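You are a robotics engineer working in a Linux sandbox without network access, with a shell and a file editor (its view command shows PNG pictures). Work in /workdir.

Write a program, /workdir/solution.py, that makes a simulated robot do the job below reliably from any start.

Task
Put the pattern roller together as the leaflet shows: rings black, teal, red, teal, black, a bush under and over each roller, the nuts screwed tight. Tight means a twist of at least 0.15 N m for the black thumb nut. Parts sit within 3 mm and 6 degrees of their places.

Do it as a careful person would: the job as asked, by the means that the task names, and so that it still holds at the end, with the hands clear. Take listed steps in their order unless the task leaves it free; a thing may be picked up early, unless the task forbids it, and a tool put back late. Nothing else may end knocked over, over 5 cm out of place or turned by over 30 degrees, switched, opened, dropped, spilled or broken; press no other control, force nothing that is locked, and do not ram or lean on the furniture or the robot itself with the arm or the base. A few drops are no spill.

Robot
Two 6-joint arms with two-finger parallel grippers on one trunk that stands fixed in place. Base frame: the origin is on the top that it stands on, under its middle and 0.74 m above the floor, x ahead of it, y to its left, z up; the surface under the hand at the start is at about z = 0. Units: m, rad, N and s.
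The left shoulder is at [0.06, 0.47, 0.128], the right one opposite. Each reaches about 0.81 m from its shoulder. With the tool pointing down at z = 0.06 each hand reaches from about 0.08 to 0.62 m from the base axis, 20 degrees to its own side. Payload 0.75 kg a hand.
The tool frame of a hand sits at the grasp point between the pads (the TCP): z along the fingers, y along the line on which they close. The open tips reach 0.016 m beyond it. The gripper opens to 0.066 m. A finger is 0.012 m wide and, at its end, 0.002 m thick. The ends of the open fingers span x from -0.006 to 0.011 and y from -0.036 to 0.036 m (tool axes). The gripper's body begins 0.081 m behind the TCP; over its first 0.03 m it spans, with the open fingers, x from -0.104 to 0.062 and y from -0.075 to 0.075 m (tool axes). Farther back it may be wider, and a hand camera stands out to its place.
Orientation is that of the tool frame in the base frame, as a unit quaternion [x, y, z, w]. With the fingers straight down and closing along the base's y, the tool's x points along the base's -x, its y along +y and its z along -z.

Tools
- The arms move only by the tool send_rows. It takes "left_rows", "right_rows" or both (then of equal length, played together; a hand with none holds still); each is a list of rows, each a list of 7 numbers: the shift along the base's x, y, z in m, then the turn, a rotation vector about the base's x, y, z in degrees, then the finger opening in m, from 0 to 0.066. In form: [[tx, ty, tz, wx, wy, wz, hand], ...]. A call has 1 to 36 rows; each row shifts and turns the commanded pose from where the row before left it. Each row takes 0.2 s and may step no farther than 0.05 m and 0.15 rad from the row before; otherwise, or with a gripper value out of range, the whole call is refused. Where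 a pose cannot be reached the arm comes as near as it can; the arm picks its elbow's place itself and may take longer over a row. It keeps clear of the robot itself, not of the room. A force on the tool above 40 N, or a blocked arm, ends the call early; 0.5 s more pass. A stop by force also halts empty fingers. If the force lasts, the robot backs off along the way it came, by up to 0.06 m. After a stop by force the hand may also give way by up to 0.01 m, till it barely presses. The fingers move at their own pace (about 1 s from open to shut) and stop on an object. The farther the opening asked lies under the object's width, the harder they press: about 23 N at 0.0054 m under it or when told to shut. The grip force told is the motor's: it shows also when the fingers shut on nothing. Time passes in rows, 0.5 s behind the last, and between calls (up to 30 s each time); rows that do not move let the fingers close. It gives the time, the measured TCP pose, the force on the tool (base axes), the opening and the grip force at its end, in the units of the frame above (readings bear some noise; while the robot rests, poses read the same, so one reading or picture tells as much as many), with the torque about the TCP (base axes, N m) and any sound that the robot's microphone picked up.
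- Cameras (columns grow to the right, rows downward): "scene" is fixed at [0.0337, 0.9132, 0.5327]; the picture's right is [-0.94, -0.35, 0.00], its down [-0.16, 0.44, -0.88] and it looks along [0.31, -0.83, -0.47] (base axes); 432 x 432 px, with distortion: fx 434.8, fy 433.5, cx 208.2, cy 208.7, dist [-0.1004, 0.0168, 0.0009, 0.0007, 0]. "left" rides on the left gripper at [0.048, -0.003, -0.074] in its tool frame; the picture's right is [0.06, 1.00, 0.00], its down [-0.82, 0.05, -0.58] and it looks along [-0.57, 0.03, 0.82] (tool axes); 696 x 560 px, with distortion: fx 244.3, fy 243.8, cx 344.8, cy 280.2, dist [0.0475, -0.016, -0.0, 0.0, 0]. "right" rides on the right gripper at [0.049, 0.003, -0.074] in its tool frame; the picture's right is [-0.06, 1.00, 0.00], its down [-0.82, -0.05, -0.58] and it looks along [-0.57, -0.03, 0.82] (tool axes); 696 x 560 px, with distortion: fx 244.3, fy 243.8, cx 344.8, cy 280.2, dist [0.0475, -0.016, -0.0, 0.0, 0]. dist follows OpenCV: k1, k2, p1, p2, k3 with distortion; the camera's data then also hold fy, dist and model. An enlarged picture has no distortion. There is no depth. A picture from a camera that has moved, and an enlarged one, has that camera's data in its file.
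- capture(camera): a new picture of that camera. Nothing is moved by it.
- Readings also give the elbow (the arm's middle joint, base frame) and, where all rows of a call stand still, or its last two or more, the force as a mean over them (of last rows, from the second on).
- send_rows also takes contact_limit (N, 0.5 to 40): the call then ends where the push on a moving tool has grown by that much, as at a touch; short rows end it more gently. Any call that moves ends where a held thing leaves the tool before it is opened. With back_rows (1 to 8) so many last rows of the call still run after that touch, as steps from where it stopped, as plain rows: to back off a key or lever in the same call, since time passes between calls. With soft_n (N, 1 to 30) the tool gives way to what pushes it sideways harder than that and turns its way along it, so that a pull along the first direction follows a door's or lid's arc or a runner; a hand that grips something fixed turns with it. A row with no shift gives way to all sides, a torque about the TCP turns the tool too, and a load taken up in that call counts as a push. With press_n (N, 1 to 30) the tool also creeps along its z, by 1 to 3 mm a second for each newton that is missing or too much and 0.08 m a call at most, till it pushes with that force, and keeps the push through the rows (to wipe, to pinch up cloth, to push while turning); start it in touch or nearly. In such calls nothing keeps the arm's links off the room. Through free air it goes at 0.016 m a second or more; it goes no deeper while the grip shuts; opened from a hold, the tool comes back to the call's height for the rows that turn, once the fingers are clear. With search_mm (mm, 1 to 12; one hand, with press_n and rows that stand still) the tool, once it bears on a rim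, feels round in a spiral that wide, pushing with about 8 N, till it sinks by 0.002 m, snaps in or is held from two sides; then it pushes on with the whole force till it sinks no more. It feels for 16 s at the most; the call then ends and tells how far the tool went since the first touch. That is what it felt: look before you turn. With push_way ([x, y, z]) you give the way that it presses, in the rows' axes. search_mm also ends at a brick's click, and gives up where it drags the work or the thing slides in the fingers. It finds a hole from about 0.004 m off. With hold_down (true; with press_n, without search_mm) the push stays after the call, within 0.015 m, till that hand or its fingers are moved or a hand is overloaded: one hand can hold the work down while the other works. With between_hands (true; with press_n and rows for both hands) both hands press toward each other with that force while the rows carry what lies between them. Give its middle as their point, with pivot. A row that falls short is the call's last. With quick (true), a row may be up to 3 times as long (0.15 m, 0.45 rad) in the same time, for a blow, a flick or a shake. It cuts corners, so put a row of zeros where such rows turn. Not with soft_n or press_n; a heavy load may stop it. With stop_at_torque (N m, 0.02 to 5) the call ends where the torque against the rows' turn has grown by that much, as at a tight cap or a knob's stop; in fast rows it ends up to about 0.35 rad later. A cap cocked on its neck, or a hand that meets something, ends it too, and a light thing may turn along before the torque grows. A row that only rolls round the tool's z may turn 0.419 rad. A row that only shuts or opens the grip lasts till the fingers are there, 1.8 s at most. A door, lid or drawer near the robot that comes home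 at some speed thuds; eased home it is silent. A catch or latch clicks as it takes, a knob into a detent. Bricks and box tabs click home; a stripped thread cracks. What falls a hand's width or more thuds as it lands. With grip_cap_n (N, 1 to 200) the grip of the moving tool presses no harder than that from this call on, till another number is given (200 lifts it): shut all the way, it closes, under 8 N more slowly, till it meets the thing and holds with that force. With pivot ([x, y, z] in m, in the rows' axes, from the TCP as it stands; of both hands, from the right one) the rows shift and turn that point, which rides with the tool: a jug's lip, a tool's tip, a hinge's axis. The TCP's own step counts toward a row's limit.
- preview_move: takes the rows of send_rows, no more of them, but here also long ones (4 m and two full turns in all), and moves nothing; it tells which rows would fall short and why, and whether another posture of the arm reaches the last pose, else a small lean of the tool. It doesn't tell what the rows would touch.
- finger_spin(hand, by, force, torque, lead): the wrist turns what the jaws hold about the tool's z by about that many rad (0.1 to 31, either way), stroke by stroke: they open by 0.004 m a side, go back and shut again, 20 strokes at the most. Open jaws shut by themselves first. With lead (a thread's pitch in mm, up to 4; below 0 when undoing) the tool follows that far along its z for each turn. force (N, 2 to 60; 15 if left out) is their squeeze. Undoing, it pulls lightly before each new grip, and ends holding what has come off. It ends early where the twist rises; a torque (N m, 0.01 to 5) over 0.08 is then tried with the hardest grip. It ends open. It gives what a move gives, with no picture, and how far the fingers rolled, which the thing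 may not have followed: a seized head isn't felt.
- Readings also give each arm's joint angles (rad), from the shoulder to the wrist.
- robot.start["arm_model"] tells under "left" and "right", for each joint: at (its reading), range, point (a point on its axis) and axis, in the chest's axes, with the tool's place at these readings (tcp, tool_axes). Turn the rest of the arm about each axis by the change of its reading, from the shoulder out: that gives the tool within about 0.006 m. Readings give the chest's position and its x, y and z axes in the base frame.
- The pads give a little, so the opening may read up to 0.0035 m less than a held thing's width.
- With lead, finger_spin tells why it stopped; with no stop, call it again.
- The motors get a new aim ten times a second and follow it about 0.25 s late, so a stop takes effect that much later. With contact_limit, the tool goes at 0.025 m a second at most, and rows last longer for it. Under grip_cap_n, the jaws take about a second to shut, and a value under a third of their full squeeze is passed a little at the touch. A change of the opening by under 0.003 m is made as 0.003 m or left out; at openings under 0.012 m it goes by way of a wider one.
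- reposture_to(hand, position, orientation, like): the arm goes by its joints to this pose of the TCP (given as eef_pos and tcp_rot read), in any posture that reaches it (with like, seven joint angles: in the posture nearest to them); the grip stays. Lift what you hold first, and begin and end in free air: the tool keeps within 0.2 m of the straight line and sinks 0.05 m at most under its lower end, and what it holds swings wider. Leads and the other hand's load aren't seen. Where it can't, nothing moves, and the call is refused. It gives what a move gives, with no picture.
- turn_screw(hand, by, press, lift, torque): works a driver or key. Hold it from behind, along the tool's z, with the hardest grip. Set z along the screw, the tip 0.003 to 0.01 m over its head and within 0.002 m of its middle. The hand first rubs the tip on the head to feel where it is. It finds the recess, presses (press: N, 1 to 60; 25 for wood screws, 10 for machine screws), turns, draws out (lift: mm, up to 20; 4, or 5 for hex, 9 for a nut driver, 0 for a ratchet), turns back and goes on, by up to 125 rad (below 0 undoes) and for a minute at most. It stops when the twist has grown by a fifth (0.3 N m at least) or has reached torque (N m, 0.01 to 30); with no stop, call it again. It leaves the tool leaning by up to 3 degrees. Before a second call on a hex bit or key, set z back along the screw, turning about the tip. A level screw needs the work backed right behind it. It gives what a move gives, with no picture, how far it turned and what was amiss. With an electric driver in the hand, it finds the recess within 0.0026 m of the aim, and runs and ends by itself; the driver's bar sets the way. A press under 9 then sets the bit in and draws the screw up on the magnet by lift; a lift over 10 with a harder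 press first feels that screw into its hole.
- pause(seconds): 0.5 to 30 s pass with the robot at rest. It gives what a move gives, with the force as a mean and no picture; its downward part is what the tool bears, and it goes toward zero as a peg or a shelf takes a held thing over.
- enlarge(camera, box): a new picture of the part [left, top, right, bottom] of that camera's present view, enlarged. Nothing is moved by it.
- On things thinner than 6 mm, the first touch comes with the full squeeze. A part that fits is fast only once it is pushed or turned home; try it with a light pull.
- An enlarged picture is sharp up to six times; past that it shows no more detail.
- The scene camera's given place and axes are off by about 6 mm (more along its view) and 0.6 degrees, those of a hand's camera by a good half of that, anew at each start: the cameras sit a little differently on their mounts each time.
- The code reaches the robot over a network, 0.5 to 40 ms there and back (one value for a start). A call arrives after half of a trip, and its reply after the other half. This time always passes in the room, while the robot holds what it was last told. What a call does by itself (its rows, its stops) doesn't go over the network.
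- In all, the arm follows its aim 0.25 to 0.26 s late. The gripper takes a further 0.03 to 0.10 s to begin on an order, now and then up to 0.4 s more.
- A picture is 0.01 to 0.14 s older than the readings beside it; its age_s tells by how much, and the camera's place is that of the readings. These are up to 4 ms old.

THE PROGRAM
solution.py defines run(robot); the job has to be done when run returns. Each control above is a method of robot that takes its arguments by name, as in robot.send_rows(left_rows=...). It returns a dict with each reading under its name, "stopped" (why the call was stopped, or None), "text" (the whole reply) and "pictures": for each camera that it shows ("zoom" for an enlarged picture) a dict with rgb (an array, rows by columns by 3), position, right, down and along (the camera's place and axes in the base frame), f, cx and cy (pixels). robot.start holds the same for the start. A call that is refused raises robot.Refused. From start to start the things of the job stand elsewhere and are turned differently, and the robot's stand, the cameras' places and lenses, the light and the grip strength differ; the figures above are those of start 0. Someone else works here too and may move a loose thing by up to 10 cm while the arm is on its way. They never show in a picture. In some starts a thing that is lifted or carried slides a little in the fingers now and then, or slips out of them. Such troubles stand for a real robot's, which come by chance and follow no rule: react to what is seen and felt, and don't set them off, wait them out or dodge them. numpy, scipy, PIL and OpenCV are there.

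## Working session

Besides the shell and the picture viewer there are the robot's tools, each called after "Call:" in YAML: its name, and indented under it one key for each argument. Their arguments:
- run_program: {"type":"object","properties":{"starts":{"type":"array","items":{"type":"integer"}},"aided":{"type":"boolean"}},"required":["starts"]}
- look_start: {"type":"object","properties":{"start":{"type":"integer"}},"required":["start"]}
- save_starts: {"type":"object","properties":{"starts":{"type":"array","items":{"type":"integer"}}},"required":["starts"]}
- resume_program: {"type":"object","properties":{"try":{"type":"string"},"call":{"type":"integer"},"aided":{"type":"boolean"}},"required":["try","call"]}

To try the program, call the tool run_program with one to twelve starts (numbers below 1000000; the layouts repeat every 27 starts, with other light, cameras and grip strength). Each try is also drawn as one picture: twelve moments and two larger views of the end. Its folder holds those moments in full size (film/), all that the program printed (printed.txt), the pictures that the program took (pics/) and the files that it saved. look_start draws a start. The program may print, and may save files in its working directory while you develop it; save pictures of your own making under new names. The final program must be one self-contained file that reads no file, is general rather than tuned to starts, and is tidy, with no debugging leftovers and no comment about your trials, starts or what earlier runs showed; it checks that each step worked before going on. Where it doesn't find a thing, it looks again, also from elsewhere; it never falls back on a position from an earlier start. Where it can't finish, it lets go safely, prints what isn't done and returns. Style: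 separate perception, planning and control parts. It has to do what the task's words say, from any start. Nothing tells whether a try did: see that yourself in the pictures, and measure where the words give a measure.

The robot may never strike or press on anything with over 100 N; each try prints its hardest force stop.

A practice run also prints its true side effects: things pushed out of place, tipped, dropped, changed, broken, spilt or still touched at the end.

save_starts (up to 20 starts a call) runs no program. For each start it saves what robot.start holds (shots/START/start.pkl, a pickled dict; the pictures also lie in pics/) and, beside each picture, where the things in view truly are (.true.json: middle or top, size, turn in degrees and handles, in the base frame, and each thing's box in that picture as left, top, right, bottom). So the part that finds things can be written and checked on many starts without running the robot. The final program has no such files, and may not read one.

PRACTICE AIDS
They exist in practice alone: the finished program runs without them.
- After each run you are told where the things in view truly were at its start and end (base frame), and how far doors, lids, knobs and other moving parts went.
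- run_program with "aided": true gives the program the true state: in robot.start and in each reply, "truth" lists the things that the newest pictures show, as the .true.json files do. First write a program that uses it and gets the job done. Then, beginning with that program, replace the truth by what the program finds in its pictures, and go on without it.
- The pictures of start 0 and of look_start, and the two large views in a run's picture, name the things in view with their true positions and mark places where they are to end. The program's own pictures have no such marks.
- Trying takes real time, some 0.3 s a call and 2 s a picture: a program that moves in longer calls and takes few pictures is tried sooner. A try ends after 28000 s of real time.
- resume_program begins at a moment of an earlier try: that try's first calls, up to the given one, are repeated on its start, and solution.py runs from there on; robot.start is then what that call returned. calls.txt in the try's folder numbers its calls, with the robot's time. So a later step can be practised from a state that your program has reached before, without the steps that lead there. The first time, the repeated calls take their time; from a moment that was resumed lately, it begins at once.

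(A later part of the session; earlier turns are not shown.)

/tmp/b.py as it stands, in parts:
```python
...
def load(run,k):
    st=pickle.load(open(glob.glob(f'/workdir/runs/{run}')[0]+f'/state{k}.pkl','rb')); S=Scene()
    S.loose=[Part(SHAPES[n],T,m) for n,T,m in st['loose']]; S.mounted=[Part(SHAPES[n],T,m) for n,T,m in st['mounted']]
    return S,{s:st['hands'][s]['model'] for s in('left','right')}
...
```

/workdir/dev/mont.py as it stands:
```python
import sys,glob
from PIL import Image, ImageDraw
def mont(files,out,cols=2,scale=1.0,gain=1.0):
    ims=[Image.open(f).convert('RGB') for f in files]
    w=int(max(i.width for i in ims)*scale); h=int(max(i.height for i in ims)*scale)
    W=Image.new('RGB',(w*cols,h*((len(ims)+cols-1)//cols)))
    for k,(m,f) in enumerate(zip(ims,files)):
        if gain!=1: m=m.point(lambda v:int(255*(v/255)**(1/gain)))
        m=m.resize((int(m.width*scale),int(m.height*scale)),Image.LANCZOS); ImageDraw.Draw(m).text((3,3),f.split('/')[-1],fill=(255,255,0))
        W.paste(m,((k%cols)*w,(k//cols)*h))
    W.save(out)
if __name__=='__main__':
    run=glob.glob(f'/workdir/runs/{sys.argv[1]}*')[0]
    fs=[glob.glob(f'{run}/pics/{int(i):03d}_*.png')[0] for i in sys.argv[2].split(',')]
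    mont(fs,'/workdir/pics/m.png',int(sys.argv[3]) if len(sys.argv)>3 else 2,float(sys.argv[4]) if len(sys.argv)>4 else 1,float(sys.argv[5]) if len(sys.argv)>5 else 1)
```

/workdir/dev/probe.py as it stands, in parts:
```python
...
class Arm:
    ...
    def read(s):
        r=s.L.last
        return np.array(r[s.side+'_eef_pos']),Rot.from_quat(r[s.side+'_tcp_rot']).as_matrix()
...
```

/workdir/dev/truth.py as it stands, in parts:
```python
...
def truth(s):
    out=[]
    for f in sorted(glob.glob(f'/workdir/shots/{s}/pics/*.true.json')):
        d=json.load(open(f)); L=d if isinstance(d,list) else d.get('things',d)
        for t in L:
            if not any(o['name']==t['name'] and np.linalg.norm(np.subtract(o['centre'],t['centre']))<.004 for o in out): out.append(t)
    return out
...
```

Call:
run_program:
  starts: [0,2,6,8,12,50]

```text
start 0: the program ran to its end; ended at 1419 s after 861 calls; force stops 0; side effects: none; picture: runs/042_start0/film.png
truly, at the start (base frame, m): white bush middle [0.393, -0.004, 0.019], turned 148.0 degrees; white bush middle [0.355, 0.406, 0.019], turned -112.0 degrees; white bush middle [0.501, 0.457, 0.005], turned -108.0 degrees; white bush middle [0.42, 0.379, 0.019], turned 115.0 degrees; foam feed roller middle [0.414, -0.148, 0.062], turned -103.0 degrees; black stripe ring middle [0.487, 0.304, 0.021], turned -96.0 degrees; teal dot ring middle [0.267, 0.365, 0.023], turned -97.0 degrees; red leaf ring middle [0.162, 0.222, 0.026], turned -87.0 degrees; teal dot ring middle [0.219, 0.292, 0.023], turned 94.0 degrees; black stripe ring middle [0.393, 0.232, 0.021], turned 59.0 degrees; roller handle middle [0.265, -0.277, 0.07], turned -90.0 degrees; blue side plate middle [0.455, 0.04, 0.029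], turned -90.0 degrees; black thumb nut middle [0.489, -0.26, 0.024], turned -22.0 degrees; black thumb nut middle [0.3, -0.157, 0.024], turned 112.0 degrees; black thumb nut middle [0.412, -0.254, 0.024], turned 128.0 degrees; roller cage middle [0.33, 0.04, 0.094], turned -90.0 degrees
truly, at the end (base frame, m): white bush middle [0.393, -0.004, 0.019], turned 148.0 degrees; white bush middle [0.355, 0.406, 0.019], turned -112.0 degrees; white bush middle [0.501, 0.457, 0.005], turned -108.0 degrees; white bush middle [0.42, 0.379, 0.019], turned 115.0 degrees; foam feed roller middle [0.414, -0.148, 0.062], turned -103.0 degrees; black stripe ring middle [0.487, 0.304, 0.021], turned -96.0 degrees; teal dot ring middle [0.267, 0.365, 0.023], turned -97.0 degrees; red leaf ring middle [0.162, 0.222, 0.026], turned -88.0 degrees; teal dot ring middle [0.219, 0.292, 0.023], turned 94.0 degrees; black stripe ring middle [0.393, 0.232, 0.021], turned 59.0 degrees; roller handle middle [0.265, -0.277, 0.07], turned -90.0 degrees; blue side plate middle [0.33, 0.04, 0.159], turned -90.0 degrees; black thumb nut middle [0.33, -0.013, 0.172], turned 141.0 degrees; black thumb nut middle [0.33, 0.04, 0.171], turned -8.0 degrees; black thumb nut middle [0.33, 0.093, 0.171], turned 53.0 degrees; cork block middle [0.35, -0.49, 0.014], turned 0.0 degrees

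start 2: the program ran to its end; ended at 1732 s after 992 calls; force stops 0; side effects: none; picture: runs/042_start2/film.png
truly, at the start (base frame, m): white bush middle [0.448, -0.064, 0.019], turned -67.0 degrees; white bush middle [0.436, 0.283, 0.019], turned 14.0 degrees; white bush middle [0.488, 0.43, 0.019], turned -170.0 degrees; white bush middle [0.438, 0.326, 0.019], turned -4.0 degrees; foam feed roller middle [0.469, -0.128, 0.062], turned -15.0 degrees; black stripe ring middle [0.283, 0.448, 0.018], turned -113.0 degrees; teal dot ring middle [0.227, 0.186, 0.023], turned 163.0 degrees; red leaf ring middle [0.341, 0.338, 0.032], turned -113.0 degrees; teal dot ring middle [0.176, 0.328, 0.019], turned -152.0 degrees; black stripe ring middle [0.38, 0.177, 0.021], turned 161.0 degrees; roller handle middle [0.265, -0.277, 0.07], turned -90.0 degrees; blue side plate middle [0.455, 0.04, 0.029], turned -90.0 degrees; black thumb nut middle [0.452, -0.396, 0.024], turned 47.0 degrees; black thumb nut middle [0.318, -0.176, 0.024], turned 2.0 degrees; black thumb nut middle [0.209, -0.29, 0.024], turned -119.0 degrees; roller cage middle [0.33, 0.04, 0.094], turned -90.0 degrees
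truly, at the end (base frame, m): white bush middle [0.448, -0.064, 0.019], turned -67.0 degrees; white bush middle [0.436, 0.283, 0.019], turned 14.0 degrees; white bush middle [0.488, 0.43, 0.019], turned -170.0 degrees; white bush middle [0.438, 0.326, 0.019], turned -4.0 degrees; foam feed roller middle [0.469, -0.128, 0.062], turned -15.0 degrees; black stripe ring middle [0.283, 0.449, 0.017], turned -112.0 degrees; teal dot ring middle [0.227, 0.186, 0.023], turned 163.0 degrees; red leaf ring middle [0.341, 0.338, 0.032], turned -113.0 degrees; teal dot ring middle [0.175, 0.328, 0.019], turned -153.0 degrees; black stripe ring middle [0.38, 0.177, 0.021], turned 161.0 degrees; roller handle middle [0.265, -0.277, 0.07], turned -90.0 degrees; blue side plate middle [0.33, 0.04, 0.159], turned -91.0 degrees; black thumb nut middle [0.33, 0.093, 0.172], turned -128.0 degrees; black thumb nut middle [0.33, -0.013, 0.172], turned 2.0 degrees; black thumb nut middle [0.33, 0.04, 0.172], turned 119.0 degrees; cork block middle [0.35, -0.49, 0.014], turned 0.0 degrees

start 6: the program ran to its end; ended at 1725 s after 980 calls; force stops 0; side effects: none; picture: runs/042_start6/film.png
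truly, at the start (base frame, m): white bush middle [0.388, 0.054, 0.019], turned -74.0 degrees; white bush middle [0.334, 0.419, 0.019], turned -131.0 degrees; white bush middle [0.39, 0.421, 0.019], turned 165.0 degrees; white bush middle [0.502, 0.374, 0.019], turned -133.0 degrees; foam feed roller middle [0.487, -0.161, 0.062], turned 106.0 degrees; black stripe ring middle [0.265, 0.435, 0.021], turned 170.0 degrees; teal dot ring middle [0.255, 0.301, 0.023], turned -131.0 degrees; red leaf ring middle [0.365, 0.34, 0.032], turned -90.0 degrees; teal dot ring middle [0.171, 0.116, 0.018], turned -66.0 degrees; black stripe ring middle [0.479, 0.236, 0.021], turned -106.0 degrees; roller handle middle [0.265, -0.277, 0.07], turned -90.0 degrees; blue side plate middle [0.455, 0.04, 0.029], turned -90.0 degrees; black thumb nut middle [0.42, -0.313, 0.024], turned 69.0 degrees; black thumb nut middle [0.169, -0.206, 0.01], turned -29.0 degrees; roller cage middle [0.33, 0.04, 0.094], turned -90.0 degrees; roller board middle [0.35, 0.02, 0.027], turned -90.0 degrees
truly, at the end (base frame, m): white bush middle [0.388, 0.053, 0.019], turned -75.0 degrees; white bush middle [0.334, 0.419, 0.019], turned -131.0 degrees; white bush middle [0.39, 0.421, 0.019], turned 165.0 degrees; foam feed roller middle [0.487, -0.161, 0.062], turned 106.0 degrees; black stripe ring middle [0.265, 0.435, 0.021], turned 170.0 degrees; teal dot ring middle [0.255, 0.301, 0.023], turned -131.0 degrees; red leaf ring middle [0.365, 0.34, 0.032], turned -90.0 degrees; teal dot ring middle [0.169, 0.116, 0.017], turned -66.0 degrees; black stripe ring middle [0.479, 0.236, 0.021], turned -106.0 degrees; roller handle middle [0.265, -0.277, 0.07], turned -90.0 degrees; blue side plate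 middle [0.33, 0.041, 0.159], turned -90.0 degrees; black thumb nut middle [0.33, 0.093, 0.171], turned 44.0 degrees; black thumb nut middle [0.33, -0.013, 0.172], turned -76.0 degrees; black thumb nut middle [0.33, 0.04, 0.171], turned 69.0 degrees; cork block middle [0.35, -0.49, 0.014], turned 0.0 degrees; putty tub middle [0.345, -0.575, 0.019], turned -90.0 degrees

start 8: the program ran to its end; ended at 1385 s after 830 calls; force stops 0; side effects: none; picture: runs/042_start8/film.png
truly, at the start (base frame, m): white bush middle [0.423, -0.014, 0.019], turned -175.0 degrees; white bush middle [0.47, 0.396, 0.019], turned 147.0 degrees; white bush middle [0.415, 0.272, 0.019], turned -5.0 degrees; white bush middle [0.373, 0.41, 0.019], turned -42.0 degrees; foam feed roller middle [0.488, -0.209, 0.062], turned 117.0 degrees; black stripe ring middle [0.215, 0.366, 0.021], turned 135.0 degrees; teal dot ring middle [0.2, 0.218, 0.023], turned -173.0 degrees; red leaf ring middle [0.247, 0.046, 0.032], turned 62.0 degrees; teal dot ring middle [0.312, 0.249, 0.023], turned 89.0 degrees; black stripe ring middle [0.406, 0.158, 0.021], turned 53.0 degrees; roller handle middle [0.181, -0.093, 0.036], turned 86.0 degrees; blue side plate middle [0.469, 0.026, 0.029], turned -90.0 degrees; black thumb nut middle [0.521, -0.327, 0.024], turned 170.0 degrees; black thumb nut middle [0.366, -0.334, 0.024], turned 126.0 degrees; black thumb nut middle [0.3, -0.403, 0.024], turned 174.0 degrees; roller cage middle [0.344, 0.026, 0.094], turned -90.0 degrees
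truly, at the end (base frame, m): white bush middle [0.423, -0.014, 0.019], turned -175.0 degrees; white bush middle [0.47, 0.396, 0.019], turned 147.0 degrees; white bush middle [0.415, 0.272, 0.019], turned -5.0 degrees; white bush middle [0.373, 0.41, 0.019], turned -42.0 degrees; foam feed roller middle [0.488, -0.209, 0.062], turned 117.0 degrees; black stripe ring middle [0.215, 0.366, 0.021], turned 135.0 degrees; teal dot ring middle [0.2, 0.218, 0.023], turned -173.0 degrees; red leaf ring middle [0.247, 0.046, 0.032], turned 62.0 degrees; teal dot ring middle [0.312, 0.249, 0.023], turned 89.0 degrees; black stripe ring middle [0.406, 0.158, 0.021], turned 53.0 degrees; roller handle middle [0.181, -0.093, 0.036], turned 86.0 degrees; blue side plate middle [0.344, 0.026, 0.159], turned -91.0 degrees; black thumb nut middle [0.344, -0.027, 0.172], turned -107.0 degrees; black thumb nut middle [0.344, 0.079, 0.171], turned -106.0 degrees; black thumb nut middle [0.344, 0.026, 0.171], turned -9.0 degrees; cork block middle [0.35, -0.49, 0.014], turned 0.0 degrees

start 12: the program ran to its end; ended at 1704 s after 712 calls; force stops 0; side effects: none; picture: runs/042_start12/film.png
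truly, at the start (base frame, m): white bush middle [0.335, -0.086, 0.019], turned 25.0 degrees; white bush middle [0.503, 0.429, 0.019], turned -114.0 degrees; white bush middle [0.495, 0.331, 0.019], turned 25.0 degrees; white bush middle [0.42, 0.318, 0.019], turned -62.0 degrees; foam feed roller middle [0.339, -0.187, 0.062], turned 57.0 degrees; black stripe ring middle [0.245, 0.419, 0.021], turned -136.0 degrees; teal dot ring middle [0.288, 0.328, 0.023], turned 107.0 degrees; red leaf ring middle [0.293, 0.179, 0.032], turned 96.0 degrees; teal dot ring middle [0.18, 0.162, 0.021], turned 153.0 degrees; black stripe ring middle [0.396, 0.219, 0.021], turned -137.0 degrees; roller handle middle [0.265, -0.277, 0.07], turned -90.0 degrees; blue side plate middle [0.455, 0.04, 0.029], turned -90.0 degrees; black thumb nut middle [0.436, -0.273, 0.024], turned 8.0 degrees; black thumb nut middle [0.28, -0.063, 0.024], turned 116.0 degrees; black thumb nut middle [0.203, -0.167, 0.024], turned -32.0 degrees; roller cage middle [0.33, 0.04, 0.094], turned -90.0 degrees
truly, at the end (base frame, m): white bush middle [0.335, -0.086, 0.019], turned 25.0 degrees; white bush middle [0.503, 0.429, 0.019], turned -114.0 degrees; white bush middle [0.495, 0.331, 0.019], turned 25.0 degrees; white bush middle [0.42, 0.318, 0.019], turned -62.0 degrees; foam feed roller middle [0.339, -0.187, 0.062], turned 57.0 degrees; black stripe ring middle [0.245, 0.419, 0.021], turned -136.0 degrees; teal dot ring middle [0.288, 0.328, 0.023], turned 107.0 degrees; red leaf ring middle [0.293, 0.179, 0.032], turned 96.0 degrees; teal dot ring middle [0.179, 0.162, 0.02], turned 153.0 degrees; black stripe ring middle [0.396, 0.219, 0.021], turned -137.0 degrees; roller handle middle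 [0.265, -0.277, 0.07], turned -90.0 degrees; blue side plate middle [0.33, 0.04, 0.159], turned -91.0 degrees; black thumb nut middle [0.33, 0.093, 0.171], turned 26.0 degrees; black thumb nut middle [0.33, 0.04, 0.171], turned -113.0 degrees; black thumb nut middle [0.287, 0.14, 0.026], turned -1.0 degrees; cork block middle [0.35, -0.49, 0.014], turned 0.0 degrees

start 50: the program ran to its end; ended at 830 s after 433 calls; force stops 0; side effects: none; picture: runs/042_start50/film.png
truly, at the start (base frame, m): white bush middle [0.399, 0.051, 0.019], turned 84.0 degrees; white bush middle [0.329, 0.378, 0.019], turned 88.0 degrees; white bush middle [0.396, 0.401, 0.019], turned 48.0 degrees; foam feed roller middle [0.336, -0.165, 0.062], turned 179.0 degrees; black stripe ring middle [0.396, 0.3, 0.021], turned 86.0 degrees; teal dot ring middle [0.265, 0.21, 0.023], turned -90.0 degrees; red leaf ring middle [0.187, 0.233, 0.032], turned 41.0 degrees; teal dot ring middle [0.252, 0.074, 0.023], turned -90.0 degrees; black stripe ring middle [0.381, 0.196, 0.021], turned 49.0 degrees; roller handle middle [0.265, -0.277, 0.07], turned -90.0 degrees; blue side plate middle [0.455, 0.04, 0.029], turned -90.0 degrees; black thumb nut middle [0.431, -0.378, 0.024], turned 151.0 degrees; black thumb nut middle [0.337, -0.449, 0.012], turned 80.0 degrees; black thumb nut middle [0.368, -0.241, 0.024], turned 89.0 degrees; roller cage middle [0.33, 0.04, 0.094], turned -90.0 degrees; roller board middle [0.35, 0.02, 0.027], turned -90.0 degrees
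truly, at the end (base frame, m): white bush middle [0.399, 0.051, 0.019], turned 84.0 degrees; white bush middle [0.494, 0.425, 0.019], turned -133.0 degrees; white bush middle [0.329, 0.378, 0.019], turned 88.0 degrees; white bush middle [0.396, 0.401, 0.019], turned 48.0 degrees; foam feed roller middle [0.336, -0.165, 0.062], turned 178.0 degrees; black stripe ring middle [0.396, 0.3, 0.021], turned 86.0 degrees; teal dot ring middle [0.265, 0.21, 0.023], turned -90.0 degrees; red leaf ring middle [0.187, 0.233, 0.032], turned 41.0 degrees; teal dot ring middle [0.252, 0.074, 0.023], turned -90.0 degrees; black stripe ring middle [0.381, 0.196, 0.021], turned 48.0 degrees; roller handle middle [0.265, -0.277, 0.07], turned -90.0 degrees; blue side plate middle [0.33, 0.04, 0.159], turned -90.0 degrees; black thumb nut middle [0.469, 0.201, 0.024], turned 11.0 degrees; black thumb nut middle [0.488, 0.28, 0.024], turned -45.0 degrees; black thumb nut middle [0.489, 0.339, 0.024], turned -132.0 degrees; cork block middle [0.35, -0.49, 0.014], turned 0.0 degrees
```

```bash
cd /workdir; for s in 0 2 6 8 12 50; do echo "--- $s"; grep -E "STRAND|stranded|^[a-z].*: |Trouble|== thumb|offset" runs/042_start$s/out.txt | sed -e 's/\[(0.*//' -e 's/np.float64//' | cut -c1-110 | tail -42; done
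```

```text
--- 0
 154 p26 == thumb nut middle rod
 262 p42 STRAND [  6.4 -16.5   0. ] 0.000
thumb nut, middle rod: test stranding
thumb nut, middle rod: the thumb nut isn't on its stud
 280 p46 stranded ((0.31), 107, array([  5. , -16.4, 172.5]))
 370 p63 offset 0.32 2.95 
thumb nut, middle rod: the thumb nut has missed its stud
 397 p66 offset 0.46 4.07 
thumb nut, middle rod: the thumb nut has missed its stud
 536 p85 offset 0.81 1.35 
 646 p86 == thumb nut end rod
 744 p102 STRAND [-10.6 -18.9   0. ] 53.25
thumb nut, end rod: test stranding
thumb nut, end rod: the thumb nut isn't on its stud
 760 p106 stranded ((0.23), 115, array([ -9.9,  32.3, 170.6]))
 810 p115 offset 0.61 4.30 
thumb nut, end rod: the thumb nut has missed its stud
 835 p118 offset 0.63 2.30 
 971 p121 == thumb nut square post
thumb nut, square post: the thumb nut isn't where it was
thumb nut, square post: the right hand can't reach there
1202 p153 offset 0.38 2.80 
thumb nut, square post: the thumb nut has missed its stud
1266 p164 offset 0.63 0.87 
--- 2
 159 p26 == thumb nut middle rod
thumb nut, middle rod: the thumb nut isn't where it was
thumb nut, middle rod: the thumb nut isn't where it was
 283 p48 STRAND [ -3.7 -19.3   0. ] 0.000
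thumb nut, middle rod: test stranding
thumb nut, middle rod: the thumb nut isn't on its stud
 301 p52 stranded ((0.41), 107, array([ -6.4, -18.9, 173.1]))
 396 p69 offset 0.74 2.54 
thumb nut, middle rod: the fingers missed the thumb nut
thumb nut, middle rod: the thumb nut isn't on its stud
 438 p73 stranded ((0.64), 116, array([ -6.6,  15. , 174.3]))
 493 p84 offset 0.74 4.11 
thumb nut, middle rod: the thumb nut has missed its stud
 524 p87 offset 0.66 2.88 
 634 p88 == thumb nut end rod
 684 p96 STRAND [  8.4 -16.4   0. ] 53.25
thumb nut, end rod: test stranding
thumb nut, end rod: the thumb nut isn't on its stud
 700 p100 stranded ((0.12), 119, array([  9.3,  40.8, 171. ]))
 799 p117 offset 0.39 3.59 
thumb nut, end rod: the thumb nut has missed its stud
thumb nut, end rod: the thumb nut can't be made out in the fingers
 943 p138 offset 0.63 2.70 
thumb nut, end rod: the thumb nut has missed its stud
 972 p141 offset 0.65 2.87 
thumb nut, end rod: the thumb nut has missed its stud
1042 p152 offset 0.63 2.54 
1155 p155 == thumb nut square post
1246 p171 STRAND [-9.1 18.1  0. ] -53.25
thumb nut, square post: test stranding
thumb nut, square post: the thumb nut isn't on its stud
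1269 p175 stranded ((0.23), 116, array([-11.5, -31. , 171.1]))
thumb nut, square post: no thumb nut was found
1370 p191 stranded ((0.24), 116, array([-11.5, -31.3, 171.1]))
thumb nut, square post: the thumb nut isn't where it was
1471 p207 stranded ((0.6), 130, array([-12.1, -33.7, 173.7]))
1576 p226 offset 0.60 1.22 
--- 6
 172 p26 == thumb nut middle rod
 267 p42 STRAND [ 5.3 23.9  0. ] 0.000
thumb nut, middle rod: test stranding
thumb nut, middle rod: the thumb nut isn't on its stud
 284 p46 stranded ((0.14), 116, array([  8.7,  28.8, 170.3]))
 378 p63 offset 0.71 3.72 
thumb nut, middle rod: the thumb nut has missed its stud
 398 p66 offset 0.65 4.09 
thumb nut, middle rod: the thumb nut has missed its stud
 586 p93 offset 0.64 3.13 
thumb nut, middle rod: the thumb nut has missed its stud
 608 p96 offset 0.71 4.06 
thumb nut, middle rod: the thumb nut has missed its stud
 752 p117 offset 0.68 4.37 
thumb nut, middle rod: the thumb nut has missed its stud
 776 p120 offset 0.70 3.31 
thumb nut, middle rod: the thumb nut has missed its stud
 843 p131 offset 0.70 3.72 
thumb nut, middle rod: the thumb nut has missed its stud
 865 p134 offset 0.67 4.09 
thumb nut, middle rod: the thumb nut has missed its stud
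 932 p145 offset 0.72 3.13 
1036 p146 == thumb nut end rod
1084 p154 STRAND [  8.1 -18.3   0. ] 53.25
thumb nut, end rod: test stranding
thumb nut, end rod: the thumb nut isn't on its stud
1101 p158 stranded ((0.15), 118, array([ 10.4,  41.4, 171.2]))
1154 p167 offset 0.040 0.73 
thumb nut, end rod: the thumb nut has missed its stud
1177 p170 offset 0.040 1.25 
thumb nut, end rod: the thumb nut has missed its stud
1204 p174 stranded ((0.78), 96, array([-12.9,  16.9, 173.6]))
thumb nut, end rod: the thumb nut isn't where it was
1239 p182 stranded ((0.1), 104, array([ -0.3, -58.9, 171. ]))
1289 p191 offset 0.39 2.13 
1391 p192 == thumb nut square post
1394 p194 stranded ((0.12), 107, array([ -0.2, -56. , 170.5]))
thumb nut, square post: the right hand can't reach there
1573 p222 offset 0.69 1.57 
--- 8
 153 p26 == thumb nut middle rod
thumb nut, middle rod: the left hand can't reach there
 261 p45 offset 0.69 3.54 
thumb nut, middle rod: the thumb nut has missed its stud
 391 p64 offset 0.45 5.06 
thumb nut, middle rod: the thumb nut has missed its stud
 415 p67 offset 0.63 3.59 
thumb nut, middle rod: the thumb nut has missed its stud
 541 p86 offset 0.68 2.87 
thumb nut, middle rod: the thumb nut has missed its stud
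 566 p89 offset 0.68 6.20 
thumb nut, middle rod: the thumb nut has missed its stud
 628 p100 offset 0.68 3.64 
thumb nut, middle rod: the thumb nut has missed its stud
 652 p103 offset 0.69 0.95 
 765 p106 == thumb nut end rod
 813 p114 STRAND [  4.4 -22.2   0. ] 53.25
thumb nut, end rod: test stranding
thumb nut, end rod: the thumb nut isn't on its stud
 830 p118 stranded ((0.14), 116, array([  2.5,  30.7, 171.1]))
 881 p127 offset 0.38 1.43 
1010 p130 == thumb nut square post
1106 p146 STRAND [-5.8 22.1  0. ] -53.25
thumb nut, square post: test stranding
thumb nut, square post: the thumb nut isn't on its stud
1128 p150 stranded ((0.59), 117, array([ -7.5, -28.4, 174.2]))
1225 p169 offset 0.70 2.18 
--- 12
 157 p26 == thumb nut middle rod
thumb nut, middle rod: the thumb nut isn't where it was
 289 p47 STRAND [  6.  -23.2   0. ] 0.000
thumb nut, middle rod: test stranding
thumb nut, middle rod: the thumb nut isn't on its stud
 307 p51 stranded ((0.34), 107, array([  5.6, -24.2, 172.2]))
 400 p68 offset 0.72 3.15 
thumb nut, middle rod: the thumb nut has missed its stud
 432 p71 offset 0.70 2.00 
 544 p74 == thumb nut end rod
 547 p76 stranded ((0.74), 84, array([ 16.2, -26.8, 171.7]))
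 628 p92 STRAND [  6.6 -19.1   0. ] 53.25
thumb nut, end rod: test stranding
thumb nut, end rod: the thumb nut isn't on its stud
 645 p96 stranded ((0.22), 117, array([  8.1,  31.1, 171.4]))
 740 p113 offset 0.59 3.40 
thumb nut, end rod: the thumb nut has missed its stud
 764 p116 offset 0.58 2.80 
thumb nut, end rod: the thumb nut has missed its stud
 798 p120 stranded ((0.12), 104, array([ -7.1, -53.6, 170.9]))
 859 p129 offset 0.58 3.40 
thumb nut, end rod: the thumb nut has missed its stud
 883 p132 offset 0.30 1.31 
thumb nut, end rod: the thumb nut has missed its stud
 913 p136 stranded ((0.12), 104, array([ -0.3, -57.7, 170.5]))
 976 p145 offset 0.34 1.75 
1102 p148 == thumb nut square post
thumb nut, square post: the thumb nut can't be gripped where it lies
thumb nut, square post: the thumb nut can't be gripped where it lies
thumb nut, square post: the thumb nut can't be gripped where it lies
thumb nut, square post: the thumb nut can't be gripped where it lies
thumb nut, square post: the thumb nut can't be gripped where it lies
thumb nut, square post: the thumb nut can't be gripped where it lies
thumb nut, square post: the thumb nut can't be gripped where it lies
thumb nut, square post: the thumb nut can't be gripped where it lies
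thumb nut, square post: the thumb nut can't be gripped where it lies
thumb nut, square post: the thumb nut can't be gripped where it lies
thumb nut, square post: the thumb nut can't be gripped where it lies
thumb nut, square post: the thumb nut can't be gripped where it lies
    raise Trouble(f"one step kept failing ({task})")
lab.Trouble: one step kept failing (thumb nut, square post)
--- 50
 153 p27 == thumb nut middle rod
 251 p43 STRAND [-0.2 18.4  0. ] 0.000
thumb nut, middle rod: test stranding
thumb nut, middle rod: the thumb nut isn't on its stud
 269 p47 stranded ((0.77), 116, array([ -0.8,  18. , 175.2]))
 321 p56 offset 0.52 4.35 
thumb nut, middle rod: the thumb nut has missed its stud
 343 p59 offset 0.56 5.07 
thumb nut, middle rod: the thumb nut has missed its stud
 455 p78 offset 0.67 5.10 
thumb nut, middle rod: the thumb nut has missed its stud
thumb nut, middle rod: the thumb nut is held so that it can't go on
 624 p105 offset 0.71 4.20 
thumb nut, middle rod: the thumb nut has missed its stud
 643 p108 offset 0.74 5.84 
thumb nut, middle rod: the thumb nut has missed its stud
 702 p119 offset 0.70 3.33 
thumb nut, middle rod: the thumb nut has missed its stud
 726 p122 offset 0.62 3.79 
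thumb nut, middle rod: the thumb nut has missed its stud
 785 p133 offset 0.68 3.43 
thumb nut, middle rod: the thumb nut has missed its stud
 806 p136 offset 0.63 3.48 
thumb nut, middle rod: the thumb nut has missed its stud
    raise Trouble(f"one step kept failing ({task})")
lab.Trouble: one step kept failing (thumb nut, middle rod)
```

```bash
cd /workdir; for s in 50 6; do echo "--- $s"; grep -E " cage | on stud | started |offset| plan | settled|held" runs/042_start$s/out.txt | grep -B4 -A3 " on stud" | grep -v -e "^--" | sed -e 's/np.float64//' -e 's/array//g' | cut -c1-125 | head -48; done; python dev/mv.py 042_start50 55,56,58,59,77,78 3 0.75
```

```text
--- 50
 300 p53 held 0.62 85 [0.2 0.  0.5] [ 0.1  0.7 -0.2]
 305 p55 held 0.59 105 [-0.1  0.1  0.2] [-0.1 -1.  -0.2]
 305 p55 cage 0.71 29 [0.  1.6 0.6] [ 0.1 -0.  -0. ]
 314 p55 settled 3 0.41 0.52
 316 p55 on stud [-0.6 -2.6  9.6] -2.61
 321 p55 started [ 0.2 -1.9 11.7]
 321 p56 held 0.58 120 [-0.9 -0.3 -0.3] [1.5 2.3 0.6]
 321 p56 offset 0.52 4.35 [(0.52, ([3.7, 1. , 5.3])), (0.37, ([ 1.1, -0.3,  1.4]))]
 329 p58 held 0.58 103 [-0.6  0.2  0.3] [-1.5 -3.  -0.3]
 329 p58 cage 0.81 50 [-0.4  1.9  0.8] [0.1 0.  0. ]
 336 p58 settled 2 0.50 0.30
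 338 p58 on stud [-0.8  0.3  8.3] -2.62
 343 p58 started [-1.7 -2.3 10.6]
 343 p59 held 0.47 120 [ 0.2 -0.4 -3.1] [ 0.2 -9.8  0.8]
 343 p59 offset 0.56 5.07 [(0.56, ([3.4, 2.9, 6.2])), (0.5, ([1.3, 1.4, 3.7]))]
 436 p75 held 0.74 82 [0.6 0.1 1.2] [ 0.2 -0.5 -0. ]
 442 p77 held 0.55 103 [0.1 0.  0. ] [-0.3  0.4  0.2]
 442 p77 cage 0.76 55 [-0.1  1.5  0.1] [ 0.1 -0.   0. ]
 448 p77 settled 1 0.44 -0.019
 450 p77 on stud [-2.5 -3.3  8.6] -2.62
 455 p77 started [-2.6 -2.   9.7]
 455 p78 held 0.48 122 [ 0.6 -0.4 -3.7] [ 1.5 -9.6  0.6]
 455 p78 offset 0.67 5.10 [(0.67, ([ 4.1, -0.1,  7.5])), (0.49, ([ 2.2, -0.5,  5.1]))]
 606 p102 held 0.76 79 [0.4 0.1 0.9] [ 0.1 -0.4 -0.1]
 610 p104 held 0.56 101 [0.  0.1 0. ] [-0.7  0.2 -0. ]
 610 p104 cage 0.76 49 [-0.1  1.2  0.3] [0.1 0.  0. ]
 617 p104 settled 1 0.084 -0.44
 618 p104 on stud [-0.3 -2.4  7.5] -2.60
 624 p104 started [-0.7 -0.  10.1]
 624 p105 held 0.55 117 [-0.8 -0.1 -1.1] [ 0.8  1.7 -0. ]
 624 p105 offset 0.71 4.20 [(0.71, ([3.8, 0.3, 4.5])), (0.39, ([ 1.2, -0.7,  0.4]))]
 632 p107 held 0.56 100 [-0.3  0.1  0.6] [-1.3 -2.1  0. ]
 632 p107 cage 0.76 31 [-0.2  1.6  0.6] [ 0.1  0.  -0. ]
 637 p107 settled 0 0.29 1.00
 638 p107 on stud [0.1 0.8 8.3] -2.60
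 643 p107 started [ 1.4  2.  10.4]
 643 p108 held 0.52 117 [ 0.5 -0.1 -1. ] [0.9 1.3 0.3]
 643 p108 offset 0.74 5.84 [(0.74, ([3. , 4.5, 5.6])), (0.22, ([-0.4, -1.2, -0.2]))]
 686 p116 held 0.74 81 [0.5 0.1 1.1] [-0.3 -0.8 -0.1]
 690 p118 held 0.52 102 [0.  0.  0.1] [-0.1  0.3 -0.1]
 690 p118 cage 0.74 49 [-0.2  1.2  0.2] [0. 0. 0.]
 695 p118 settled 0 0.40 2.35
 697 p118 on stud [-1.6 -3.   8.2] -2.62
 702 p118 started [-1.4 -2.3 11.7]
 702 p119 held 0.52 117 [-0.4  0.  -1.1] [2.4 1.4 0. ]
 702 p119 offset 0.70 3.33 [(0.7, ([2.7, 0.8, 4.5])), (0.7, ([2.7, 0.8, 4.5]))]
 711 p121 held 0.62 102 [-0.3 -0.   0.2] [-2.5 -1.8  0.1]
 711 p121 cage 0.77 43 [-0.2  1.3  0.4] [ 0.1  0.  -0. ]
--- 6
 359 p60 held 0.72 84 [0.1 0.  0.6] [-0.4 -0.  -0.1]
 363 p62 held 0.53 104 [-0.  -0.1  0.3] [-0.2  0.   0.1]
 363 p62 cage 0.79 41 [0.4 1.7 0.5] [ 0.1 -0.   0. ]
 371 p62 settled 2 0.15 -0.39
 373 p62 on stud [0.3 0.2 9. ] -2.60
 378 p62 started [-0.7 -0.1 11.9]
 378 p63 held 0.61 116 [-1.1 -0.  -1.3] [1.1 0.8 0.1]
 378 p63 offset 0.71 3.72 [(0.71, ([3.1, 0.9, 4.7])), (0.7, ([3.1, 0.9, 4.7]))]
 386 p65 held 0.60 99 [-0.3 -0.1  0.6] [-0.7  0.   0.1]
 386 p65 cage 0.78 37 [0.  1.5 0.4] [ 0.1  0.  -0. ]
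 391 p65 settled 0 0.36 1.26
 393 p65 on stud [-0.1 -0.2  8.9] -2.60
 398 p65 started [-1.2 -0.5 11.4]
 398 p66 held 0.61 115 [-0.8  0.2 -1. ] [-0.2  1.4 -0.4]
 398 p66 offset 0.65 4.09 [(0.65, ([3.1, 1.7, 5. ])), (0.51, ([1.5, 0.5, 2.4]))]
 566 p90 held 0.72 82 [ 0.3 -0.   0.4] [ 0.   0.6 -0. ]
 570 p92 held 0.61 100 [-0.2 -0.1  0.4] [-0.9 -0.1  0. ]
 570 p92 cage 0.76 31 [0.  1.6 0.6] [ 0.1 -0.  -0. ]
 579 p92 settled 2 0.52 -0.28
 580 p92 on stud [ 0.9 -0.   9. ] -2.59
 586 p92 started [-0.   1.1 11.7]
 586 p93 held 0.62 115 [-1.3  0.3 -1.3] [ 0.2  1.9 -0.6]
 586 p93 offset 0.64 3.13 [(0.64, ([2.4, 1.4, 3.6])), (0.5, ([1.1, 0.5, 2.2]))]
 594 p95 held 0.61 100 [-0.2 -0.   0.1] [-0.9 -1.3 -0. ]
 594 p95 cage 0.78 59 [0.2 1.4 0.8] [ 0.1 -0.  -0.1]
 602 p95 settled 2 0.50 -0.93
 603 p95 on stud [-0.1  0.5  8.8] -2.59
 608 p95 started [ 0.1 -1.1 10.8]
 608 p96 held 0.60 117 [-1.2 -0.2 -1.2] [0.8 1.6 0.7]
 608 p96 offset 0.71 4.06 [(0.71, ([3.5, 0.2, 5.1])), (0.53, ([ 1.7, -0.5,  2.8]))]
 730 p114 held 0.69 81 [0.8 0.  0.8] [-0.1 -0.9 -0. ]
 737 p116 held 0.56 100 [ 0.2 -0.  -0.3] [-0.8  1.6 -0.1]
 737 p116 cage 0.76 57 [0.4 1.4 0.8] [ 0.1 -0.  -0.1]
 745 p116 settled 2 0.41 -0.42
 747 p116 on stud [-0.5 -0.3  9.3] -2.59
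 752 p116 started [-2.5 -1.   9.6]
 752 p117 held 0.61 112 [-0.2  0.   0.1] [1.8 1.6 0.1]
 752 p117 offset 0.68 4.37 [(0.68, ([3.8, 0.8, 5.1])), (0.58, ([ 2.2, -0.1,  3. ]))]
 760 p119 held 0.60 98 [-0.2 -0.   0.1] [-1.6 -0.7 -0.1]
 760 p119 cage 0.82 58 [-0.   1.3  0.8] [ 0.1 -0.  -0. ]
 770 p119 settled 3 0.29 -0.29
 771 p119 on stud [ 0.2 -0.3  8.6] -2.60
 776 p119 started [-0.3 -0.6  8.6]
 776 p120 held 0.61 115 [ 0.8  0.1 -0.6] [ 0.6  0.3 -0.2]
 776 p120 offset 0.70 3.31 [(0.7, ([2.8, 0.7, 4. ])), (0.69, ([2.8, 0.8, 4.1]))]
 824 p128 held 0.72 84 [0.1 0.1 1.1] [-0.3 -0.1  0. ]
 827 p130 held 0.60 104 [ 0.3 -0.1 -0.3] [-0.8  0.5  0.1]
 827 p130 cage 0.77 48 [-0.1  1.   0.2] [ 0.  0. -0.]
```

View /workdir/pics/m.png

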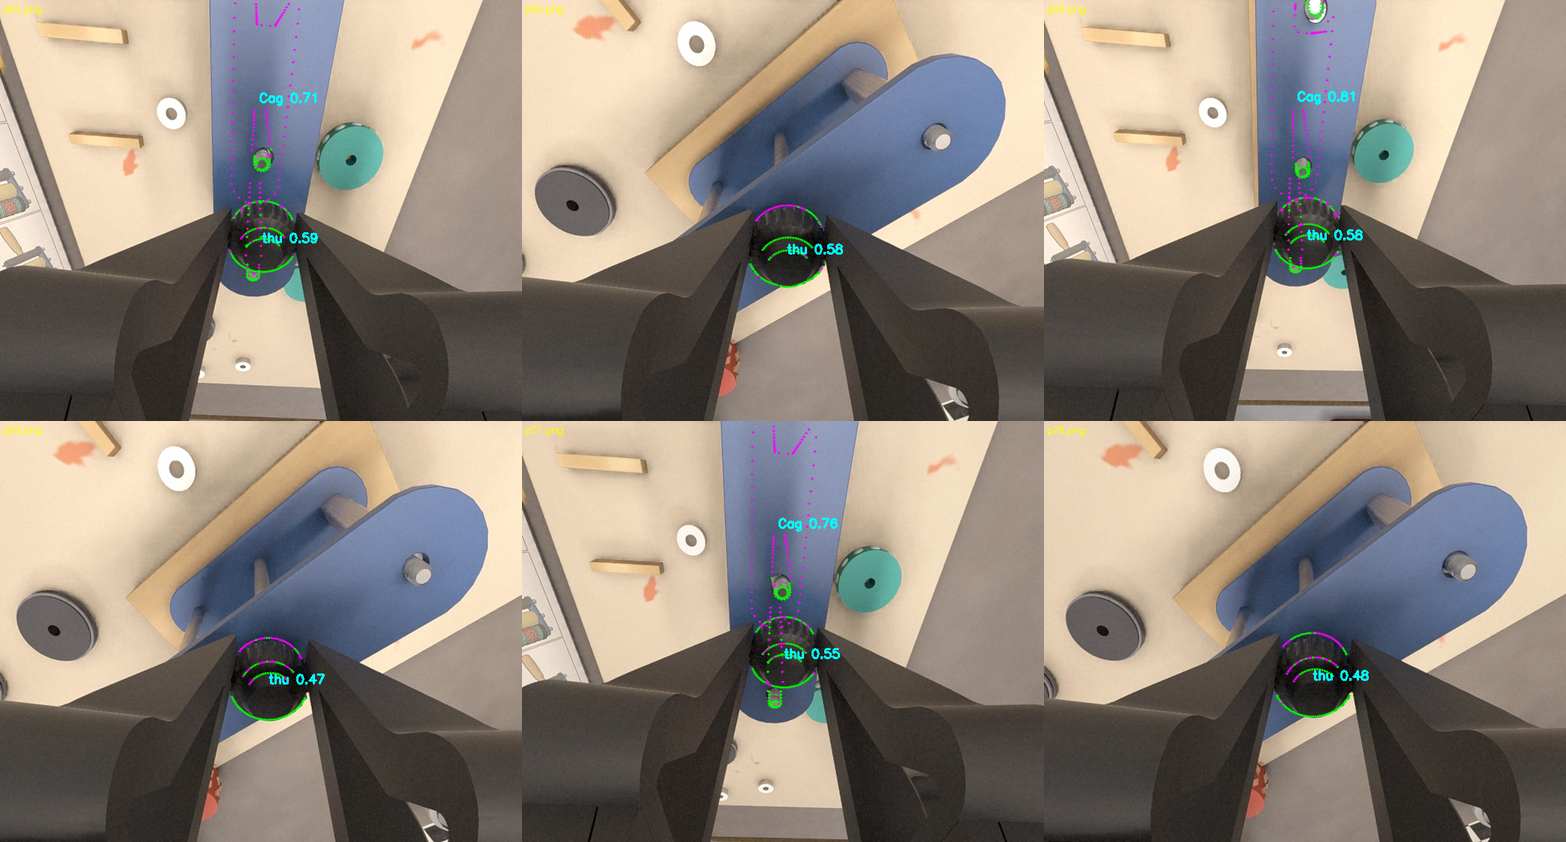

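```bash
cd /workdir; cat > dev/cagestat.py <<'EOF'
import re,glob,sys,numpy as np
num=lambda s: [float(x) for x in re.findall(r'-?\d+\.?\d*(?:e-?\d+)?',s)]
for pat in sys.argv[1:]:
    R={}
    for f in sorted(glob.glob(f'/workdir/runs/{pat}_start*/out.txt')):
        L=open(f).read().split('\n'); step=''; side=''
        for i,l in enumerate(L):
            if '== ' in l: step=l.split('== ')[1]
            if ' plan ' in l: side=l.split(' plan ')[1][0]
            if ' cage ' in l and ' p' in l[:8]:
                c=num(l.split(' cage ')[1]); off=None
                for m in L[i+1:i+9]:
                    if ' offset ' in m: off=num(m.split('offset')[1])[1]; break
                R.setdefault((step,side),[]).append(c[2:5]+[off if off is not None else np.nan])
    for k,v in R.items():
        v=np.array(v)
        if len(v)>2 and ('nut' in k[0] or 'plate' in k[0] or 'bush' in k[0]): print(pat,k,len(v),'mean',np.round(v[:,:3].mean(0),2),'sd',np.round(v[:,:3].std(0),2),'off',np.round(np.nanmedian(v[:,3]),2) if 'nut' in k[0] else '')
EOF
python dev/cagestat.py "04[01]" 035 042 2>/dev/null; sed -n 45,77p src/25_shapes.py
```

```text
04[01] ('white bush end rod', 'l') 35 mean [-0.32  0.08  1.09] sd [0.39 0.48 0.64] off 
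04[01] ('white bush middle rod', 'l') 33 mean [0.15 0.63 1.02] sd [0.45 0.51 0.55] off 
04[01] ('side plate middle rod', 'r') 6 mean [-0.17  0.18  0.93] sd [0.34 0.33 0.69] off 
04[01] ('thumb nut middle rod', 'l') 16 mean [-0.44  0.5   0.34] sd [0.27 0.28 0.17] off 1.27
04[01] ('thumb nut end rod', 'l') 16 mean [-0.11  0.84  0.49] sd [0.21 0.29 0.12] off 1.32
04[01] ('thumb nut square post', 'r') 13 mean [-0.56 -0.15  1.19] sd [0.2  0.3  0.21] off 1.68
04[01] ('side plate middle rod', 'l') 8 mean [-0.23 -0.54  0.78] sd [0.25 0.2  0.24] off 
035 ('white bush end rod', 'l') 24 mean [-0.14  0.07  1.07] sd [0.61 0.37 0.51] off 
035 ('white bush middle rod', 'l') 24 mean [0.13 0.42 0.92] sd [0.47 0.64 0.48] off 
035 ('side plate middle rod', 'r') 7 mean [-0.74 -0.17  1.16] sd [0.42 0.55 0.57] off 
035 ('thumb nut middle rod', 'l') 16 mean [-0.22  0.73  0.38] sd [0.27 0.28 0.25] off 1.62
035 ('thumb nut end rod', 'l') 13 mean [0.04 1.01 0.54] sd [0.19 0.23 0.07] off 1.04
035 ('thumb nut square post', 'r') 9 mean [-0.67 -0.3   1.07] sd [0.24 0.44 0.26] off 1.52
035 ('side plate middle rod', 'l') 6 mean [-0.47 -0.6   1.07] sd [0.42 0.08 0.26] off 
042 ('side plate middle rod', 'l') 6 mean [-0.23 -0.05  1.08] sd [0.31 0.18 0.26] off 
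042 ('thumb nut middle rod', 'l') 39 mean [-0.28  1.45  0.37] sd [0.35 0.36 0.27] off 3.64
042 ('thumb nut end rod', 'l') 20 mean [-0.18  0.71  0.52] sd [0.38 0.39 0.18] off 2.54
042 ('thumb nut square post', 'r') 9 mean [-0.59 -0.29  1.3 ] sd [0.14 0.31 0.26] off 1.57


class Bench:
    """The board with the jig and the cage in it."""

    spacing, contrast, pale = 7, 0.1, True
    solids = [JIG, SQUARE_POST, *RODS]

    def __init__(self, board=True, cage=True):
        self.board, self.cage = board, cage

    def edges(self, eye, step):
        rows = [slab_outline(eye, JIG_TOP + 1 * MM, CAGE_FLOOR, BLUE, 0.7 * step)]
        if self.board:
            corners = [BOARD.centre + BOARD.half * (x, y, 1) for x, y in ((-1, -1), (1, -1), (1, 1), (-1, 1))]
            rows += [line(corners[i - 1], corners[i], out, LIGHT, 1.5 * step) for i, out in enumerate((-EX, -EY, EX, EY))]
        if self.cage:
            rows += [box_edges(eye, JIG, YELLOW, step, None), box_edges(eye, SQUARE_POST, ANY, step, None)]
            rows += [limbs(eye, 4 * MM, CAGE_FLOOR, SHOULDER, ANY, step, 0, y) for y in (END_ROD, MIDDLE_ROD)]
        return np.vstack(rows)


class Cage:
    """The cage seen from near by, with its studs."""

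    spacing, contrast, pale = 7, 0.1, True
    solids = [SQUARE_POST, *RODS, *[Cylinder(2.8 * MM, SHOULDER, TIP - 1 * MM, 0, y) for y in (END_ROD, MIDDLE_ROD, POST)]]

    def edges(self, eye, step):
        rows = [slab_outline(eye, JIG_TOP + 1 * MM, CAGE_FLOOR, BLUE, 1.5 * step), box_edges(eye, SQUARE_POST, ANY, 2 * step, None)]
        rows += [limbs(eye, 4 * MM, CAGE_FLOOR, SHOULDER - 1 * MM, ANY, 2 * step, 0, y) for y in (END_ROD, MIDDLE_ROD)]
        return np.vstack(rows + [stud_edges(eye, y, SHOULDER, step / 2) for y in (END_ROD, MIDDLE_ROD, POST)])
```

```bash
cd /workdir; python - <<'EOF'
import json,glob
f=glob.glob('shots/0/pics/*left*.true.json')[0]; d=json.load(open(f)); d=d if isinstance(d,list) else list(d.values())[0]
print([t for t in d if 'nut' in t['name'] or 'cage' in t['name']][:2])
EOF
cat dev/probe.py | head -30; sed -n 1,30p dev/truth.py
```

```text
import time, pickle, numpy as np
from scipy.spatial.transform import Rotation as Rot
np.set_printoptions(precision=4, suppress=True, linewidth=170)
class Log:
    def __init__(s, robot):
        s.r=robot; s.log=[]; s.start=robot.start; s.last=robot.start; s.Refused=robot.Refused
        s.log.append(('start',{},{k:v for k,v in robot.start.items() if k!='pictures'},{c:{k:v for k,v in p.items() if k!='rgb'} for c,p in robot.start.get('pictures',{}).items()},0))
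    def __getattr__(s,name):
        def f(**kw):
            t=time.time()
            r=getattr(s.r,name)(**kw)
            s.log.append((name,kw,{k:v for k,v in r.items() if k!='pictures'},{c:{k:v for k,v in p.items() if k!='rgb'} for c,p in r.get('pictures',{}).items()},time.time()-t))
            if 'left_eef_pos' in r or 'right_eef_pos' in r: s.last={**s.last,**r}
            return r
        return f
    def save(s):
        pickle.dump(s.log,open('log.pkl','wb'))

DOWN=np.array([[-1.,0,0],[0,1,0],[0,0,-1]])
def Rz(d): return Rot.from_euler('z',d,degrees=True).as_matrix()
def Ry(d): return Rot.from_euler('y',d,degrees=True).as_matrix()
def Rx(d): return Rot.from_euler('x',d,degrees=True).as_matrix()
def tool(yaw=0,pitch=0,roll=0):
    "pitch>0: fingers point forward (away from camera side)"
    return Rz(yaw)@Ry(-pitch)@Rx(roll)@DOWN
class Arm:
    def __init__(s,L,side):
        s.L=L; s.side=side; s.p,s.R=s.read(); s.w=L.last[side+'_width']; s.w=min(s.w,0.066)
    def read(s):
        r=s.L.last
import json,glob,numpy as np
def truth(s):
    out=[]
    for f in sorted(glob.glob(f'/workdir/shots/{s}/pics/*.true.json')):
        d=json.load(open(f)); L=d if isinstance(d,list) else d.get('things',d)
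        for t in L:
            if not any(o['name']==t['name'] and np.linalg.norm(np.subtract(o['centre'],t['centre']))<.004 for o in out): out.append(t)
    return out
def layout(k):
    out=[]
    for s in range(k,120,27):
        for t in truth(s):
            if not any(o['name']==t['name'] and np.linalg.norm(np.subtract(o['centre'],t['centre']))<.008 for o in out): out.append(t)
    return outTraceback (most recent call last):
  File "<stdin>", line 3, in <module>
TypeError: 'float' object is not iterable
```

```bash
cd /workdir; python - <<'EOF'
import sys; sys.path.insert(0,'dev')
from truth import *
print([t for t in truth(0) if 'nut' in t['name'] or 'cage' in t['name']][:2])
EOF
```

```text
[{'name': 'black thumb nut', 'centre': [0.489, -0.26, 0.024], 'size': [0.024, 0.024, 0.02], 'yaw': -22.0, 'tilt': 0, 'foot_top_z': [0.014, 0.034], 'box': [44, 253, 60, 259]}, {'name': 'black thumb nut', 'centre': [0.3, -0.157, 0.024], 'size': [0.024, 0.024, 0.02], 'yaw': 112.0, 'tilt': 0, 'foot_top_z': [0.014, 0.034], 'box': [32, 110, 65, 136]}]
```

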